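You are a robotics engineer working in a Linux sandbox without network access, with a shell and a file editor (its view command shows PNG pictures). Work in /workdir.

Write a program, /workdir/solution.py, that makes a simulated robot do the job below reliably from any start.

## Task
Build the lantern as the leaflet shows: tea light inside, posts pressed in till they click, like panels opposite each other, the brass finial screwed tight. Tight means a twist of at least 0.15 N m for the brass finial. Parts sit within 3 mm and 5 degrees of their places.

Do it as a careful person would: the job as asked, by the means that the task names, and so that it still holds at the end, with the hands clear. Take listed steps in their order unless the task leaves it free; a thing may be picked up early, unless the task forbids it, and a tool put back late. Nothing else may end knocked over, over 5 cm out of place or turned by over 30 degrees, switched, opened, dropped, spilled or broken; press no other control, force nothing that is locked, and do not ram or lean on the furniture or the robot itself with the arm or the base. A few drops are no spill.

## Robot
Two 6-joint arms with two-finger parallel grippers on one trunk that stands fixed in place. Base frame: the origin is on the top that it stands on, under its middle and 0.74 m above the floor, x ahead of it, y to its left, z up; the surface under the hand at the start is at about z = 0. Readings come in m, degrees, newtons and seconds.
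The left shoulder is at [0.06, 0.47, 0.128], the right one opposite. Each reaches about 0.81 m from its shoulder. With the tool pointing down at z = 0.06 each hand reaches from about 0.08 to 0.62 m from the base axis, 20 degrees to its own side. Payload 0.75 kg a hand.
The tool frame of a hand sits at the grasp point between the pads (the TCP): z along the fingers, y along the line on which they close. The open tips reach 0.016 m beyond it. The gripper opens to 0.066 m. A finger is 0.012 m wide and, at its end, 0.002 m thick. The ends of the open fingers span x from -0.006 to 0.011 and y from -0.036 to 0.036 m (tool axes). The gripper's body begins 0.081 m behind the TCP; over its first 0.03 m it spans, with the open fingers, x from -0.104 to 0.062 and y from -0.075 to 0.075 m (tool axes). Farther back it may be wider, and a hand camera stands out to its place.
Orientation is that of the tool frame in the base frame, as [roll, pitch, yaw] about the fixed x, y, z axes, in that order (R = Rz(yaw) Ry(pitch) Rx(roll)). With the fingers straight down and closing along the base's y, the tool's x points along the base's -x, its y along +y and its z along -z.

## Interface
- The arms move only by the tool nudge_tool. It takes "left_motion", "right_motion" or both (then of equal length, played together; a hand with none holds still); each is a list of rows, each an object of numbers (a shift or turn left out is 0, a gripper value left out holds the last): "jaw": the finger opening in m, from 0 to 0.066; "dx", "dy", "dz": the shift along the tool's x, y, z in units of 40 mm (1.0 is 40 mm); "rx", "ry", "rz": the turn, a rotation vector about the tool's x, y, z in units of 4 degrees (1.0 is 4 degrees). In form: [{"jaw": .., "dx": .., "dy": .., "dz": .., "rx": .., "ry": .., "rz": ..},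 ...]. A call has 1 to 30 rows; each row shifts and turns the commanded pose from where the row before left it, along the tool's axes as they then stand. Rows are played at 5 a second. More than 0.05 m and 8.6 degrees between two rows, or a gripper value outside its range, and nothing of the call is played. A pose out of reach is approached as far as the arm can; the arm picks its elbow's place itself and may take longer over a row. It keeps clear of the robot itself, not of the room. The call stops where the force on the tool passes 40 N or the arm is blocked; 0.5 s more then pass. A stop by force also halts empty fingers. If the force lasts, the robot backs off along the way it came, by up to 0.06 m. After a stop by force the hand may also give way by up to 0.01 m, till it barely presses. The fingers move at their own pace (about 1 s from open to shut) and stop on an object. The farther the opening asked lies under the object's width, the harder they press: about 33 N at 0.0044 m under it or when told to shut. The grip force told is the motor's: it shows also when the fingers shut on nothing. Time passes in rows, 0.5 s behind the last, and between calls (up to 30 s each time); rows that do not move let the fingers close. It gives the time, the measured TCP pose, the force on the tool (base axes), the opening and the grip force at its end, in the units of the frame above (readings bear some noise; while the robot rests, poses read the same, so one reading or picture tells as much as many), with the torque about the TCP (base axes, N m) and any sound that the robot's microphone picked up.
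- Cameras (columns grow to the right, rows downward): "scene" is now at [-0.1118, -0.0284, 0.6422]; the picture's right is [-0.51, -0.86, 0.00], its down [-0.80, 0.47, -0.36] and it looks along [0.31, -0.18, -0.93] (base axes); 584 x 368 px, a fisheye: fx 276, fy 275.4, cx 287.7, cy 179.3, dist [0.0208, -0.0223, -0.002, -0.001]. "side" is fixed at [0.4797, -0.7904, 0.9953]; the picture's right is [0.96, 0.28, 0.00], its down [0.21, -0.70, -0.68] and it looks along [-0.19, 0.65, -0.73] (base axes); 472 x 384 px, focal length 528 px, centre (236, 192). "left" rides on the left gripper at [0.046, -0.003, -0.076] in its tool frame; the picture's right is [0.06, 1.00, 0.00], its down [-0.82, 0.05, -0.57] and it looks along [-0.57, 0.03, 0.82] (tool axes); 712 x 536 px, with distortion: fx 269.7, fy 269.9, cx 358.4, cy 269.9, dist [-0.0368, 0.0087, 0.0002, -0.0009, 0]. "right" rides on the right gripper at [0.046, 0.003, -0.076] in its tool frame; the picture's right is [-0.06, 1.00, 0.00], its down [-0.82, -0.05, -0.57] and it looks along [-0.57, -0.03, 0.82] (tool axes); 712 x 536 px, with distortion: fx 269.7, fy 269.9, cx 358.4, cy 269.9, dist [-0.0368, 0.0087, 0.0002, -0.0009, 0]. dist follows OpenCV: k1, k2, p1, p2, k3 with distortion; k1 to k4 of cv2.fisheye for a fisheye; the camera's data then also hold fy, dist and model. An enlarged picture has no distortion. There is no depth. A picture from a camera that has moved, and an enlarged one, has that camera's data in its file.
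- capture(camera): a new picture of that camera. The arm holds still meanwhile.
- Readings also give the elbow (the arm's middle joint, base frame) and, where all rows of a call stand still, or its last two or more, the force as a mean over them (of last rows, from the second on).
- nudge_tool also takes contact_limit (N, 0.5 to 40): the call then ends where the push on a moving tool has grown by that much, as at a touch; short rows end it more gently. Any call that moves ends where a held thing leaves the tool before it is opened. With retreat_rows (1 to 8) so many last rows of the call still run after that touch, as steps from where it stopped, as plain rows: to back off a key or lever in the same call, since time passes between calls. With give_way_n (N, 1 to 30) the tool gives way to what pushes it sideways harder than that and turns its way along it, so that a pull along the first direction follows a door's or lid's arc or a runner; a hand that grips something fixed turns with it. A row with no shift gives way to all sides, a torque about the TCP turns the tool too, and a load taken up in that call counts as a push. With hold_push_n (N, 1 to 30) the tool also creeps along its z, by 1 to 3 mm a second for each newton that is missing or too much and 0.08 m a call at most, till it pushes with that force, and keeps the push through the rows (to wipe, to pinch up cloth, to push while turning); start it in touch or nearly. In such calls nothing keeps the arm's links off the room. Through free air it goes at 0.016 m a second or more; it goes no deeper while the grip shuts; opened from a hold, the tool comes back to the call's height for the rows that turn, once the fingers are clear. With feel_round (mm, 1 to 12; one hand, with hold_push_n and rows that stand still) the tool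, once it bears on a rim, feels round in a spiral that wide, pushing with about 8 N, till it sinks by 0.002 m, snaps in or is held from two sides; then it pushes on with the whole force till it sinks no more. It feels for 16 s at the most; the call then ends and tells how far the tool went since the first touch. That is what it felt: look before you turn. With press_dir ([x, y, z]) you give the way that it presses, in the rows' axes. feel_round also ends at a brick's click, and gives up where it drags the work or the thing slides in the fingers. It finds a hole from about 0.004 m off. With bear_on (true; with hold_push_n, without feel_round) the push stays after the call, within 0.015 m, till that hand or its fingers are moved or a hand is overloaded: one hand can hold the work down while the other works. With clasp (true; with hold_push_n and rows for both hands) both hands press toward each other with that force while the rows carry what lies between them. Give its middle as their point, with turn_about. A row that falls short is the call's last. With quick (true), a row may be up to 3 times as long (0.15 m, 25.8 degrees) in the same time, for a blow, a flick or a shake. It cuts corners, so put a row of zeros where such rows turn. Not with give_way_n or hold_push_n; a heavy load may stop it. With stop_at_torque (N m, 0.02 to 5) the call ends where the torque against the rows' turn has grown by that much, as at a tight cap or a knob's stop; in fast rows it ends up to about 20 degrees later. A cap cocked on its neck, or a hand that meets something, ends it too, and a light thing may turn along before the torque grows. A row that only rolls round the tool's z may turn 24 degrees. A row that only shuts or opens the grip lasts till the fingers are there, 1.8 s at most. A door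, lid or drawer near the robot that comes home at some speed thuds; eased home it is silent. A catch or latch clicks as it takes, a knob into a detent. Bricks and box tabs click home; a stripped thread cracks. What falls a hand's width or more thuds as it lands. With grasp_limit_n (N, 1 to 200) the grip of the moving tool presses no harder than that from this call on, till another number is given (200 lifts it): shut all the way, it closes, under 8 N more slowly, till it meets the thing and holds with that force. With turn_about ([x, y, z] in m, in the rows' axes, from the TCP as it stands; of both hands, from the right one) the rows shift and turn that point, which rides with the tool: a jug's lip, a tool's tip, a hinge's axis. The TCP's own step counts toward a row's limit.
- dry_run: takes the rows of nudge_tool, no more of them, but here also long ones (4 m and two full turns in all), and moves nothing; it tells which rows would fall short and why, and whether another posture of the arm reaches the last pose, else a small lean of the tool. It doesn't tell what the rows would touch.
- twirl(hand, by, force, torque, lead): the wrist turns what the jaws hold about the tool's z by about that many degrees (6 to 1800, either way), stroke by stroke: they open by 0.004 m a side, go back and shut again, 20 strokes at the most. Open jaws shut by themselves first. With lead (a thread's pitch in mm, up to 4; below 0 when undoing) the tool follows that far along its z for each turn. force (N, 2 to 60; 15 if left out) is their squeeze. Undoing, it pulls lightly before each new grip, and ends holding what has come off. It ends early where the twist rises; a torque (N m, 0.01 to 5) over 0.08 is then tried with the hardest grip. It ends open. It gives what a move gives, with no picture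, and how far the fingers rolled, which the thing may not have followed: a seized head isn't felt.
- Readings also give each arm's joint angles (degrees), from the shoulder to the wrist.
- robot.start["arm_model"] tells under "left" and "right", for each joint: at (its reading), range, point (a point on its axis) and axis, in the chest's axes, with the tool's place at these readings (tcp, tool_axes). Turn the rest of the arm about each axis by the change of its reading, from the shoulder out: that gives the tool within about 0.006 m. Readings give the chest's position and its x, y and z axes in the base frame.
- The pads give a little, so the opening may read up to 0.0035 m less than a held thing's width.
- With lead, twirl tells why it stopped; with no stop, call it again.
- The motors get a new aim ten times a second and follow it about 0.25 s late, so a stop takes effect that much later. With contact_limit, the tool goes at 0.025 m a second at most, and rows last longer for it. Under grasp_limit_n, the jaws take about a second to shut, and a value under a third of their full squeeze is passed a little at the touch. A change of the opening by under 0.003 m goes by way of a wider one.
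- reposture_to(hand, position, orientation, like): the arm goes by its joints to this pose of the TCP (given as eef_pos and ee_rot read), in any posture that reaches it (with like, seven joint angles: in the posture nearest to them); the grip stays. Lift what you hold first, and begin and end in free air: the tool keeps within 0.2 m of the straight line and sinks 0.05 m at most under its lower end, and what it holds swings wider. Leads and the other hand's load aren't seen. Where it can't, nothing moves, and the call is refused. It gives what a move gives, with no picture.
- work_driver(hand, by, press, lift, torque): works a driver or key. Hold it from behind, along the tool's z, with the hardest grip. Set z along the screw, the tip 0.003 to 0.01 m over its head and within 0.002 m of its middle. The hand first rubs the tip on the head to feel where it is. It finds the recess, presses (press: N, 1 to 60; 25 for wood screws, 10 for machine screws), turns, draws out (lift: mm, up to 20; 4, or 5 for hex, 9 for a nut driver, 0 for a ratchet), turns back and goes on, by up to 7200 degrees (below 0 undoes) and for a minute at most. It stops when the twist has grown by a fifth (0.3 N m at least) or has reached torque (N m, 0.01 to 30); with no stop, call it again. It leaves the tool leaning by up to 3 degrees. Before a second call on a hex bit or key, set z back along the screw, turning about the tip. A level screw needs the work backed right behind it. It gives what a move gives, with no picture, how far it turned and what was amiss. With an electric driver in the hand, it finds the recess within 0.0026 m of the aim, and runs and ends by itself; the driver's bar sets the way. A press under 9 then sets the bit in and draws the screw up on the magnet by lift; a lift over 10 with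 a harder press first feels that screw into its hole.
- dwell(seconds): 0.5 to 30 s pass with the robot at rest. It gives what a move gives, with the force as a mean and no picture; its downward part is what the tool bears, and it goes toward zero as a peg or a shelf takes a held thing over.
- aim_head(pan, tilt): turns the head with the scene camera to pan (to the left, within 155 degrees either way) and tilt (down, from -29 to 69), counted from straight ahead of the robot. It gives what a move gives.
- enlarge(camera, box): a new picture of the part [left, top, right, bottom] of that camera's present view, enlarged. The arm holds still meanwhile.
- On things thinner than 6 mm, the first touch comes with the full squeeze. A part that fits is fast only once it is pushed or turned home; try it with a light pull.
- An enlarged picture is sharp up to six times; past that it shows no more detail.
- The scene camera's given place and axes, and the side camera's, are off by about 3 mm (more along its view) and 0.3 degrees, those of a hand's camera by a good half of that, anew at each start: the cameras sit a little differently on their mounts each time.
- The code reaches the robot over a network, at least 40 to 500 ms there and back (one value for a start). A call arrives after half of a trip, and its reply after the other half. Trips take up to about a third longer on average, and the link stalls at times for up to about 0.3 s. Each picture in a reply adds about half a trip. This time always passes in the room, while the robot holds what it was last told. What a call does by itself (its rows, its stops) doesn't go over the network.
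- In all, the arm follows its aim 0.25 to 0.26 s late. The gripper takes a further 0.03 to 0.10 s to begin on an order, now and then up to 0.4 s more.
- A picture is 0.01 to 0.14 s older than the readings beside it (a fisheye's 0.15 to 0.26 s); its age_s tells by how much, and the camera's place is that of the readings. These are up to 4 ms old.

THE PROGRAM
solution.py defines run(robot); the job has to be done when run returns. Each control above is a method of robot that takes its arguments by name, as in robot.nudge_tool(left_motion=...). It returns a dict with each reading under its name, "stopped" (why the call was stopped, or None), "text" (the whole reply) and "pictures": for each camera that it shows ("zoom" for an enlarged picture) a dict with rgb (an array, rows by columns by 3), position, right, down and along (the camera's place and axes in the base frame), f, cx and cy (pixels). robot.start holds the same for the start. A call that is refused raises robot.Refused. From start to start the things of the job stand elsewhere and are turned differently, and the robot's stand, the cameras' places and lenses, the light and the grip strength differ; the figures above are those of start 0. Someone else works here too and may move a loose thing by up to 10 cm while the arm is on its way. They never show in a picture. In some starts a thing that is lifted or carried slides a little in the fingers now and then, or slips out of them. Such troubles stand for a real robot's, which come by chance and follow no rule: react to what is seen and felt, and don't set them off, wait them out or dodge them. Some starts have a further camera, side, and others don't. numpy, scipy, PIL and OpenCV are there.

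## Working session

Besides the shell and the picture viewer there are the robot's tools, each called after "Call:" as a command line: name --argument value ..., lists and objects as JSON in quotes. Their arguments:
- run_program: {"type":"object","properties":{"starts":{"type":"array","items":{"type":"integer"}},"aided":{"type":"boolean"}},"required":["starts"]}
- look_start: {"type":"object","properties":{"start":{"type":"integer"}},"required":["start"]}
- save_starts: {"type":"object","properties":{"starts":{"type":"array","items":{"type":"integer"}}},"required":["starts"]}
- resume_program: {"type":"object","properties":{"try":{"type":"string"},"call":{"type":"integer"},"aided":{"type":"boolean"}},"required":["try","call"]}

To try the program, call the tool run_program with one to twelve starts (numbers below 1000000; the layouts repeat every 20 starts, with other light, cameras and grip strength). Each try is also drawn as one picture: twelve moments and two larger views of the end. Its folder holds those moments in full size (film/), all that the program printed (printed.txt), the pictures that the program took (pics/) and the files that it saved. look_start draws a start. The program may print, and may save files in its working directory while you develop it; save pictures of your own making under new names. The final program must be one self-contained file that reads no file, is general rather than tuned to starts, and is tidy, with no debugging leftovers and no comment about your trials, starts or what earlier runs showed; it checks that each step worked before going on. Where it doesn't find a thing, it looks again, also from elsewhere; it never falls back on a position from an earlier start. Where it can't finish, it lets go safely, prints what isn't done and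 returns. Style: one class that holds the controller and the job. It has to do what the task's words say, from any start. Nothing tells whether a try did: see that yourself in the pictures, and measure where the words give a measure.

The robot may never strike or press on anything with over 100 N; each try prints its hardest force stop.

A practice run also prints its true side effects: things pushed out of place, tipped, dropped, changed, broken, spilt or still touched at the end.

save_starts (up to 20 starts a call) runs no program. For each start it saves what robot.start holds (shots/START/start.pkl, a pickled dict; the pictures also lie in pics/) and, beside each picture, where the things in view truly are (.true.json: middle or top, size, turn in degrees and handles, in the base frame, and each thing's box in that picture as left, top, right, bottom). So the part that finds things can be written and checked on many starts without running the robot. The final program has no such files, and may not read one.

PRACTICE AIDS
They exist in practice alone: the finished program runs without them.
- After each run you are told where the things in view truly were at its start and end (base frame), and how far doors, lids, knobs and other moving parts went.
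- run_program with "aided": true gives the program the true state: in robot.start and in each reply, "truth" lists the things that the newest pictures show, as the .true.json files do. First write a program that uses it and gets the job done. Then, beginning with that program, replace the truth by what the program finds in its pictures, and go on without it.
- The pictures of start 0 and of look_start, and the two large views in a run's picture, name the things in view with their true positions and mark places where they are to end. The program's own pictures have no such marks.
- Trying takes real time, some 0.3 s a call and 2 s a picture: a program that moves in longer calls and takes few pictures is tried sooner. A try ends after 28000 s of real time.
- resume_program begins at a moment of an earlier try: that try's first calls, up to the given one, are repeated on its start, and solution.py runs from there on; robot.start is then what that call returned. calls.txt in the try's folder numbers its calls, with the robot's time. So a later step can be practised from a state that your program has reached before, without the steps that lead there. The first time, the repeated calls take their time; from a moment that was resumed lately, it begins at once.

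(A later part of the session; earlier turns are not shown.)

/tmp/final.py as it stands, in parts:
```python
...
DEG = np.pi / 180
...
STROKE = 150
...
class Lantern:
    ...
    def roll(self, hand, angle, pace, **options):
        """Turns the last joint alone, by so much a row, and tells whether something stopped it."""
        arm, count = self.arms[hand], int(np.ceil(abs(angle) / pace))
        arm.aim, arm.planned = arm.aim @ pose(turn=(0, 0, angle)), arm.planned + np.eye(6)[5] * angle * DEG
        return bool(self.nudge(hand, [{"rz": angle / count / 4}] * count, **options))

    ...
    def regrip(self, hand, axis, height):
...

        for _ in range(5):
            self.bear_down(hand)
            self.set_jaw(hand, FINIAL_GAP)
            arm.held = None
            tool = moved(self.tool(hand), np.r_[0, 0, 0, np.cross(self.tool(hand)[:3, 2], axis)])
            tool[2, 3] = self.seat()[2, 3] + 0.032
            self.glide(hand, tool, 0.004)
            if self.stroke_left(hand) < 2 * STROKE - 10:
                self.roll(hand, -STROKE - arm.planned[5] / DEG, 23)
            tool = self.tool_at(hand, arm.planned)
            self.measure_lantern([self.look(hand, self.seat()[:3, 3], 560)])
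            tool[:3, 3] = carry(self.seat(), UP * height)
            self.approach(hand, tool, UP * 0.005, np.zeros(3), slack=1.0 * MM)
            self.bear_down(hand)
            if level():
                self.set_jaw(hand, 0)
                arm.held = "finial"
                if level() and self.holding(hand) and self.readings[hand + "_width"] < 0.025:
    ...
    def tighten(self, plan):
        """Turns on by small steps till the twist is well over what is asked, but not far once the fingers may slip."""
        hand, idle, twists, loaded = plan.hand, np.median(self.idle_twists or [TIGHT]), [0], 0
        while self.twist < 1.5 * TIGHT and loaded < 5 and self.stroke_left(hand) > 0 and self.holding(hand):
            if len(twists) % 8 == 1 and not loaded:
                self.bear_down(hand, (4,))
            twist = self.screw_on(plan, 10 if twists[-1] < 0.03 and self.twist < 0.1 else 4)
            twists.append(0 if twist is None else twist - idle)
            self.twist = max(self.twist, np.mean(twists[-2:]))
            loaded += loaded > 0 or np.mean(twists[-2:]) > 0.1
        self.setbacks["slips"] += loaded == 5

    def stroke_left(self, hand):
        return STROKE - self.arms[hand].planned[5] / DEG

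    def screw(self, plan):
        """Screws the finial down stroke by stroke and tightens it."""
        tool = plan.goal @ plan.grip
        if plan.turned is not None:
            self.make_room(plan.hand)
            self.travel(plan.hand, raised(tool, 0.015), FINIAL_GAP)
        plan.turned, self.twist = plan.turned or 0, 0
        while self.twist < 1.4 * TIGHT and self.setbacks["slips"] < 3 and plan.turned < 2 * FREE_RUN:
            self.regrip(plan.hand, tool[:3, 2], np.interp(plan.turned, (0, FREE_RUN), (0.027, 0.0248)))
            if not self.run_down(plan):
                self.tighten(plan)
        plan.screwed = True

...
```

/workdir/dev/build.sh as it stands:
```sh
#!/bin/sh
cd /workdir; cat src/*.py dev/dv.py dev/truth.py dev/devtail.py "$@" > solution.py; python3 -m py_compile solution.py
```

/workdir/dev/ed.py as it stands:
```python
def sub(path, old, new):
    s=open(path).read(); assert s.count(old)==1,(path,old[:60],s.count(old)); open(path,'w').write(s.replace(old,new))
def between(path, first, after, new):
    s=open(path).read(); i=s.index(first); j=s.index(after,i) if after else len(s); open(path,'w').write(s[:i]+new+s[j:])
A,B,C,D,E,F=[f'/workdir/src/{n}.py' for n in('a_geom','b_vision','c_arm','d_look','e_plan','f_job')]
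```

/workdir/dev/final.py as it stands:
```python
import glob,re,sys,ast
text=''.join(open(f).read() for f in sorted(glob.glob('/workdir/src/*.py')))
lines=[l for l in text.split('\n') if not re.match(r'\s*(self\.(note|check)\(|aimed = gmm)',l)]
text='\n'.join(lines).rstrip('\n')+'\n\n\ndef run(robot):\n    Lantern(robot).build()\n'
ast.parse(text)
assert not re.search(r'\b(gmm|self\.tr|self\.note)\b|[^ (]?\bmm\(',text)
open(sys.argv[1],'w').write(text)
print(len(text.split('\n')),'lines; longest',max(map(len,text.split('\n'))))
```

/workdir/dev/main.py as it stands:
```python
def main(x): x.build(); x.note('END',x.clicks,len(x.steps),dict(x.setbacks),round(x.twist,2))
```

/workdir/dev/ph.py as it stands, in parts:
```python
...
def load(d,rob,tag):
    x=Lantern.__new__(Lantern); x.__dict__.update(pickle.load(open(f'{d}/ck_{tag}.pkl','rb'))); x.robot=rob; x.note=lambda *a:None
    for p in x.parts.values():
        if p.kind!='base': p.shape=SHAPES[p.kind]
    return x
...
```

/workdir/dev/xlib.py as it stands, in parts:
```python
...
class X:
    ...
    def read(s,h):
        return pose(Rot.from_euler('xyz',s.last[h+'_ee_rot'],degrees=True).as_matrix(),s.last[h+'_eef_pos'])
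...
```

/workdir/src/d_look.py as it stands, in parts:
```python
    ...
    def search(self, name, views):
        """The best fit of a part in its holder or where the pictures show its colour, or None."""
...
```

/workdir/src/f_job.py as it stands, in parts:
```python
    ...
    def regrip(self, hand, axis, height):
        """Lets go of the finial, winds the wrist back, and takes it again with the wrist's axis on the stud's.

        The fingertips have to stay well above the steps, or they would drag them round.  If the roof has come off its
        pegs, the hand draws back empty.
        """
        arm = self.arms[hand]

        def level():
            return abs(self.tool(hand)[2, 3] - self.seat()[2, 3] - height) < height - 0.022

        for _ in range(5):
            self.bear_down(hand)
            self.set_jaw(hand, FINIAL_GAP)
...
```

```bash
cd /workdir; cat > dev/gripf.py <<'EOF'
import pickle,glob,sys,re,numpy as np
for d in sorted(sum([glob.glob(f'/workdir/runs/{r}_*') for r in sys.argv[1:]],[])):
    try: L=pickle.load(open(d+'/log.pkl','rb')); N=open(d+'/notes.txt').read()
    except Exception as e: continue
    T=re.findall(r'\[(\d+) \d+s\] TIGHTEN (\S+) \[(.*?)\] (\S+)',N,re.S)
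    if not T: continue
    out=[]
    for n,idle,tw,fin in T:
        n=int(n); e=[l for l in L if l['n']<=n and l['name']=='nudge_tool'][-1]; h='left' if 'left_motion' in e['kw'] else 'right'
        tw=np.array(tw.split(),float)
        out.append((h[0],e['r'][h+'_grip_force'],e['r'][h+'_width'],float(idle),float(tw.max()),float(fin)))
    print(d[-12:],out)
EOF
python3 dev/gripf.py 034 035 036 037 039
```

```text
034_start504 [('l', 32.7, 0.0215, 0.15, 0.26, 0.24)]
034_start507 [('l', 32.9, 0.0216, 0.13, 0.31, 0.27)]
034_start508 [('l', 33.2, 0.0224, 0.14, 0.32, 0.285)]
034_start510 [('r', 27.5, 0.0231, 0.13, 0.13, 0.11), ('r', 27.6, 0.0228, 0.13, 0.23, 0.2)]
034_start511 [('r', 29.2, 0.0231, 0.11, 0.24, 0.225)]
034_start513 [('r', 33.2, 0.0217, 0.13, 0.35, 0.295)]
034_start514 [('l', 25.8, 0.0217, 0.14, 0.32, 0.29)]
034_start516 [('l', 21.1, 0.0218, 0.14, 0.24, 0.22)]
034_start519 [('l', 25.6, 0.0217, 0.13, 0.25, 0.235)]
035_start601 [('l', 23.9, 0.0218, 0.12, 0.28, 0.24)]
035_start602 [('l', 32.9, 0.0215, 0.15, 0.26, 0.245)]
035_start604 [('l', 25.0, 0.0233, 0.15, 0.22, 0.215)]
035_start605 [('l', 33.3, 0.0214, 0.12, 0.32, 0.265)]
035_start607 [('l', 31.8, 0.023, 0.12, 0.24, 0.225)]
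035_start610 [('r', 33.3, 0.0217, 0.12, 0.27, 0.24)]
035_start611 [('r', 20.6, 0.0219, 0.12, 0.25, 0.235)]
035_start613 [('r', 32.9, 0.0215, 0.13, 0.18, 0.12), ('r', 32.9, 0.0228, 0.13, 0.24, 0.235)]
035_start615 [('l', 32.9, 0.022, 0.12, 0.15, 0.12), ('l', 33.0, 0.0227, 0.12, 0.22, 0.205)]
035_start616 [('l', 31.8, 0.0216, 0.14, 0.35, 0.315)]
035_start617 [('l', 32.8, 0.0222, 0.13, 0.29, 0.25)]
035_start619 [('l', 28.3, 0.0215, 0.13, 0.28, 0.24)]
036_start600 [('r', 30.8, 0.0219, 0.13, 0.27, 0.24), ('r', 31.3, 0.0222, 0.13, 0.27, 0.255), ('r', 31.2, 0.0222, 0.13, 0.27, 0.25), ('r', 31.0, 0.0223, 0.13, 0.24, 0.235), ('r', 30.4, 0.0225, 0.13, 0.24, 0.225), ('r', 31.1, 0.0222, 0.13, 0.2, 0.19), ('r', 30.9, 0.0221, 0.13, 0.32, 0.27), ('r', 30.5, 0.0223, 0.13, 0.26, 0.245), ('r', 31.1, 0.0223, 0.13, 0.25, 0.23)]
036_start603 [('r', 26.8, 0.0222, 0.16, 0.23, 0.22), ('r', 27.0, 0.022, 0.16, 0.24, 0.22), ('r', 26.4, 0.0224, 0.16, 0.29, 0.25), ('r', 27.0, 0.0224, 0.16, 0.19, 0.18), ('r', 26.8, 0.0224, 0.16, 0.26, 0.24), ('r', 26.8, 0.0224, 0.16, 0.25, 0.245), ('r', 26.8, 0.0227, 0.16, 0.25, 0.225), ('r', 27.4, 0.0221, 0.16, 0.28, 0.25), ('r', 26.7, 0.0224, 0.16, 0.24, 0.215)]
036_start606 [('r', 30.0, 0.0229, 0.16, 0.25, 0.225), ('r', 30.4, 0.0223, 0.16, 0.3, 0.265), ('r', 30.3, 0.0216, 0.16, 0.3, 0.255), ('r', 30.0, 0.0219, 0.16, 0.27, 0.235), ('r', 29.9, 0.0222, 0.16, 0.24, 0.235), ('r', 30.2, 0.0218, 0.16, 0.3, 0.27), ('r', 30.2, 0.0224, 0.16, 0.3, 0.26), ('r', 30.1, 0.0221, 0.16, 0.27, 0.27), ('r', 30.3, 0.0224, 0.16, 0.22, 0.205)]
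036_start608 [('l', 32.9, 0.0229, 0.14, 0.24, 0.23), ('l', 32.9, 0.0219, 0.14, 0.26, 0.225), ('l', 33.0, 0.021, 0.14, 0.15, 0.14), ('l', 32.7, 0.022, 0.14, 0.28, 0.25), ('l', 33.0, 0.019, 0.14, 0.28, 0.19), ('l', 33.6, 0.0208, 0.14, 0.4, 0.26), ('l', 32.5, 0.0195, 0.14, 0.24, 0.19), ('l', 33.2, 0.0194, 0.14, 0.48, 0.24), ('l', 32.8, 0.0189, 0.14, 0.04, 0.02)]
036_start609 [('l', 32.8, 0.0218, 0.14, 0.26, 0.24), ('l', 33.0, 0.0222, 0.14, 0.3, 0.26), ('l', 33.2, 0.022, 0.14, 0.23, 0.225), ('l', 32.9, 0.0218, 0.14, 0.32, 0.265), ('l', 32.9, 0.022, 0.14, 0.32, 0.255), ('l', 33.4, 0.0221, 0.14, 0.28, 0.25), ('l', 33.1, 0.022, 0.14, 0.3, 0.27), ('l', 32.9, 0.0219, 0.14, 0.25, 0.25), ('l', 32.9, 0.022, 0.14, 0.29, 0.25)]
036_start611 [('r', 20.9, 0.0214, 0.11, 0.3, 0.26), ('r', 20.8, 0.0218, 0.11, 0.32, 0.31), ('r', 15.2, 0.0, 0.11, 0.0, 0.0), ('r', 21.3, 0.0189, 0.11, 0.17, 0.155), ('r', 21.3, 0.0181, 0.11, 0.0, 0.0), ('r', 20.9, 0.0189, 0.11, 0.15, 0.075)]
036_start612 [('l', 31.8, 0.0223, 0.13, 0.3, 0.27), ('l', 31.3, 0.0224, 0.13, 0.29, 0.255), ('l', 32.1, 0.0222, 0.13, 0.32, 0.26), ('l', 31.9, 0.0219, 0.13, 0.32, 0.295), ('l', 32.9, 0.0221, 0.13, 0.27, 0.235), ('l', 32.0, 0.0222, 0.13, 0.25, 0.235), ('l', 31.6, 0.022, 0.13, 0.24, 0.225), ('l', 31.8, 0.0224, 0.13, 0.27, 0.255), ('l', 32.5, 0.022, 0.13, 0.3, 0.265)]
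036_start613 [('r', 33.2, 0.022, 0.13, 0.23, 0.22), ('r', 32.6, 0.0219, 0.13, 0.27, 0.235), ('r', 32.9, 0.0215, 0.13, 0.23, 0.21)]
036_start614 [('l', 24.2, 0.0228, 0.15, 0.25, 0.23), ('l', 23.7, 0.0226, 0.15, 0.21, 0.2), ('l', 24.0, 0.0228, 0.15, 0.2, 0.19), ('l', 24.2, 0.0228, 0.15, 0.19, 0.185), ('l', 23.9, 0.0227, 0.15, 0.24, 0.23), ('l', 24.0, 0.0222, 0.15, 0.22, 0.2), ('l', 24.5, 0.0229, 0.15, 0.23, 0.22), ('l', 23.9, 0.0224, 0.15, 0.24, 0.23), ('l', 23.9, 0.0227, 0.15, 0.22, 0.21)]
036_start615 [('l', 32.7, 0.0224, 0.12, 0.28, 0.235), ('l', 33.5, 0.0222, 0.12, 0.31, 0.26), ('l', 33.0, 0.0221, 0.12, 0.25, 0.24), ('l', 32.8, 0.0223, 0.12, 0.31, 0.28), ('l', 32.5, 0.022, 0.12, 0.29, 0.235), ('l', 33.4, 0.0221, 0.12, 0.27, 0.23), ('l', 33.0, 0.0221, 0.12, 0.25, 0.245), ('l', 33.1, 0.0222, 0.12, 0.23, 0.2), ('l', 32.8, 0.0223, 0.12, 0.3, 0.19)]
036_start617 [('l', 32.3, 0.0229, 0.12, 0.26, 0.225), ('l', 33.0, 0.0221, 0.12, 0.3, 0.235), ('l', 32.9, 0.0226, 0.12, 0.27, 0.26), ('l', 33.1, 0.0218, 0.12, 0.29, 0.245), ('l', 33.2, 0.0221, 0.12, 0.21, 0.175), ('l', 33.1, 0.0222, 0.12, 0.22, 0.205), ('l', 33.5, 0.0221, 0.12, 0.29, 0.23), ('l', 33.2, 0.0219, 0.12, 0.28, 0.235), ('l', 33.0, 0.0221, 0.12, 0.33, 0.28)]
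036_start618 [('r', 33.4, 0.0219, 0.13, 0.23, 0.225), ('r', 33.1, 0.0219, 0.13, 0.26, 0.225), ('r', 32.7, 0.0223, 0.13, 0.37, 0.305), ('r', 32.8, 0.022, 0.13, 0.31, 0.265), ('r', 33.4, 0.0222, 0.13, 0.27, 0.225), ('r', 32.9, 0.0219, 0.13, 0.34, 0.29), ('r', 32.8, 0.0222, 0.13, 0.28, 0.255), ('r', 33.0, 0.0223, 0.13, 0.28, 0.245), ('r', 32.9, 0.022, 0.13, 0.27, 0.235)]
037_start700 [('r', 33.2, 0.0221, 0.11, 0.25, 0.225)]
037_start701 [('l', 26.7, 0.0224, 0.13, 0.14, 0.11), ('l', 27.2, 0.0222, 0.13, 0.25, 0.245)]
037_start703 [('r', 33.2, 0.0216, 0.15, 0.26, 0.225)]
037_start705 [('l', 33.3, 0.0222, 0.13, 0.27, 0.235)]
037_start706 [('r', 25.3, 0.0219, 0.15, 0.29, 0.26)]
037_start707 [('l', 32.7, 0.0216, 0.12, 0.23, 0.175), ('l', 32.9, 0.0219, 0.12, 0.18, 0.175), ('l', 32.9, 0.0229, 0.12, 0.25, 0.225)]
037_start709 [('l', 32.2, 0.0229, 0.14, 0.28, 0.28)]
037_start711 [('r', 32.9, 0.022, 0.12, 0.3, 0.295)]
037_start713 [('r', 27.9, 0.0223, 0.14, 0.34, 0.29)]
037_start715 [('l', 33.5, 0.023, 0.11, 0.26, 0.23)]
037_start716 [('l', 33.1, 0.0224, 0.13, 0.16, 0.14), ('l', 33.2, 0.022, 0.13, 0.29, 0.27)]
037_start717 [('l', 29.1, 0.0229, 0.12, 0.22, 0.21)]
039_start800 [('r', 30.6, 0.0222, 0.12, 0.27, 0.23)]
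039_start801 [('l', 27.6, 0.0229, 0.11, 0.12, 0.11), ('l', 27.9, 0.0222, 0.11, 0.18, 0.16), ('l', 28.3, 0.0217, 0.11, 0.18, 0.16)]
039_start802 [('l', 33.1, 0.0219, 0.15, 0.28, 0.26)]
039_start803 [('r', 33.0, 0.0222, 0.15, 0.26, 0.245)]
039_start804 [('l', 25.0, 0.0223, 0.14, 0.28, 0.245)]
039_start806 [('r', 33.5, 0.0231, 0.16, 0.23, 0.19), ('r', 32.8, 0.022, 0.16, 0.28, 0.24)]
```

```bash
cd /workdir; cat > dev/tw3.py <<'EOF'
import glob,sys,re,numpy as np
for d in sorted(sum([glob.glob(f'/workdir/runs/{r}_*') for r in sys.argv[1:]],[])):
    try: N=open(d+'/notes.txt').read()
    except Exception: continue
    idle=re.search(r'TIGHTEN (\S+)',N)
    if not idle: continue
    idle=float(idle[1]); out=[]; 
    for l in N.split('\n'):
        if ' grip ' in l and out: out.append('|')
        m=re.search(r'turn (\d+) \[(.*?)\] (\S+) \[(.*?)\] \[(.*?)\] (\[\(.*\)\])',l)
        if m:
            T=eval(m[6]); 
            if len(T)<3: continue
            rel=(T[1][1]-T[0][1])%360
            out.append(f"{rel}:{eval(m[5])[2]-idle:.2f}({float(m[3])*1000:.1f})")
    print(d[-12:],' '.join(out[-34:]))
EOF
python3 dev/tw3.py 039 | cut -c1-700
```

```text
039_start800 121:0.01(22.7) 221:0.02(22.6) 321:0.04(22.6) | 60:0.02(23.0) 159:0.01(23.0) 259:0.00(23.0) | 358:-0.02(21.5) 97:0.01(21.5) 197:-0.02(21.5) | 296:-0.03(23.0) 35:-0.02(23.0) 135:0.00(23.0) | 227:0.05(21.8) 325:0.02(21.7) 64:-0.01(21.7) | 164:0.00(22.7) 263:0.04(22.7) 5:-0.04(22.4) | 104:0.04(23.0) 202:0.00(22.9) 302:-0.01(22.9) | 14:0.04(22.2) 17:0.08(22.2) 21:0.07(22.2) 25:0.14(22.2) 28:0.19(22.2) 32:0.27(22.2)
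039_start801 | 16:0.01(23.2) 114:0.03(23.0) 212:0.00(23.0) | 311:0.03(22.1) 51:-0.04(22.1) 151:0.04(22.1) | 174:0.01(23.5) 198:-0.04(23.5) 221:0.03(23.5) 225:0.04(23.5) 229:0.04(23.5) 233:0.10(23.5) 236:0.12(23.5) 240:0.01(23.5) 240:0.12(23.5) 241:0.09(23.4) 241:0.11(22.9) | 241:0.18(23.1) 241:0.14(23.1) 241:0.12(23.0) 242:0.03(22.9) 242:0.06(22.5) 242:0.07(22.2) | 242:0.18(23.1) 243:0.13(23.1) 242:0.11(22.9) 243:0.09(22.9) 242:-0.09(22.2) 242:-0.01(21.7)
039_start802 135:0.01(21.5) | 234:0.02(23.0) 334:-0.02(23.0) 74:-0.03(23.0) | 170:0.04(21.8) 268:-0.01(21.7) 6:-0.02(21.7) | 106:-0.01(22.4) 206:-0.01(22.4) 306:0.02(22.4) | 45:-0.01(23.1) 144:0.02(23.1) 243:0.00(23.1) | 342:0.04(22.0) 81:-0.01(22.0) 182:0.01(22.0) | 281:0.00(23.2) 20:-0.03(23.2) 119:0.04(22.7) | 180:0.00(22.6) 188:0.06(21.9) 191:0.04(21.9) 194:0.11(21.9) 198:0.13(21.9) 202:0.18(21.9) 204:0.24(21.9) 207:0.28(21.9)
039_start803 68:0.01(22.9) 168:0.01(22.9) 267:-0.02(22.9) | 358:0.03(21.7) 96:-0.02(21.4) 195:0.04(21.4) | 295:0.02(23.4) 33:-0.02(23.4) 132:-0.01(23.4) | 229:-0.02(22.0) 327:0.00(21.8) 65:0.00(21.7) | 165:-0.02(22.8) 264:0.01(22.8) 3:0.00(22.8) | 101:0.00(23.0) 200:0.01(23.0) 299:0.00(23.0) | 3:0.03(22.1) 6:0.03(22.1) 10:0.06(22.1) 14:0.01(22.0) 28:0.07(22.1) 31:0.06(22.1) 34:0.14(22.1) 38:0.20(22.1) 42:0.23(22.1) 44:0.26(22.2)
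039_start804 78:0.00(22.8) 178:0.00(22.7) | 272:-0.01(22.0) 10:0.00(22.0) 107:-0.01(21.8) | 206:0.04(23.0) 306:0.00(23.0) 45:0.03(23.0) | 144:0.04(22.9) 243:0.00(22.9) 341:0.01(22.9) | 81:0.02(21.6) 181:0.07(21.6) 280:0.00(21.6) | 19:0.00(23.4) 118:0.01(23.4) 217:-0.02(23.4) | 230:0.03(22.8) 234:0.02(22.8) 248:0.02(22.8) 272:0.02(22.8) 304:0.09(22.9) 306:0.07(22.8) 308:0.09(22.5) 310:0.15(22.6) 312:0.16(22.3) 316:0.21(22.3) 318:0.28(22.3)
039_start806 6:0.02(21.9) | 104:-0.02(22.7) 203:-0.03(22.7) 303:0.03(22.7) | 41:-0.02(22.4) 141:0.01(22.4) 239:0.00(22.4) | 338:0.03(22.8) 78:-0.03(22.7) 178:-0.04(22.7) | 277:0.01(22.7) 15:0.00(22.7) 114:0.02(22.6) | 213:0.00(22.7) 312:0.02(21.9) 53:-0.01(22.4) | 133:0.15(23.3) 137:0.23(23.3) 139:0.15(23.3) 140:0.19(23.3) 139:0.09(23.1) | 140:0.17(23.2) 140:0.17(22.8) 140:0.14(22.7) 141:0.15(22.6) 141:0.20(22.4) 141:0.28(22.0)
```

```bash
cd /workdir; cat > /tmp/e.py <<'EOF'
exec(open('/workdir/dev/ed.py').read())
sub(F,'''            if self.stroke_left(hand) < 2 * STROKE - 10:
                self.roll(hand, -STROKE - arm.planned[5] / DEG, 23)
''','''            wind = 22 * self.setbacks["slips"] - STROKE - arm.planned[5] / DEG
            if abs(wind) > 10:
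                self.roll(hand, wind, 23)
''')
sub(F,'''        The fingertips have to stay well above the steps, or they would drag them round.  If the roof has come off its
        pegs, the hand draws back empty.
''','''        The fingertips have to stay well above the steps, or they would drag them round.  After a slip they grip at
        another angle, as the finial holds best by its flats.  If the roof is off its pegs, the hand draws back empty.
''')
sub(F,'self.setbacks["slips"] < 3','self.setbacks["slips"] < 4')
sub(F,'self.setbacks["slips"] += loaded == 5','self.setbacks["slips"] += int(loaded == 5)')
EOF
python3 /tmp/e.py; export OMP_NUM_THREADS=1; sh dev/build.sh dev/main.py; python3 dev/mock.py 3 | tail -2; python3 dev/mock.py 7 0.05 2 | tail -2; python3 dev/final.py /tmp/f.py; cp -r src dev/src_bak_1510
```

```text
The lantern is built, its posts have clicked, and its finial took 0.23 N m.
3 calls 373 left 0 real 9 {'slips': 0}
The lantern is built, its posts have clicked, and its finial took 0.25 N m.
7 calls 399 left 0 real 11 {'shifts': 1, 'slips': 0}
1992 lines; longest 120
```

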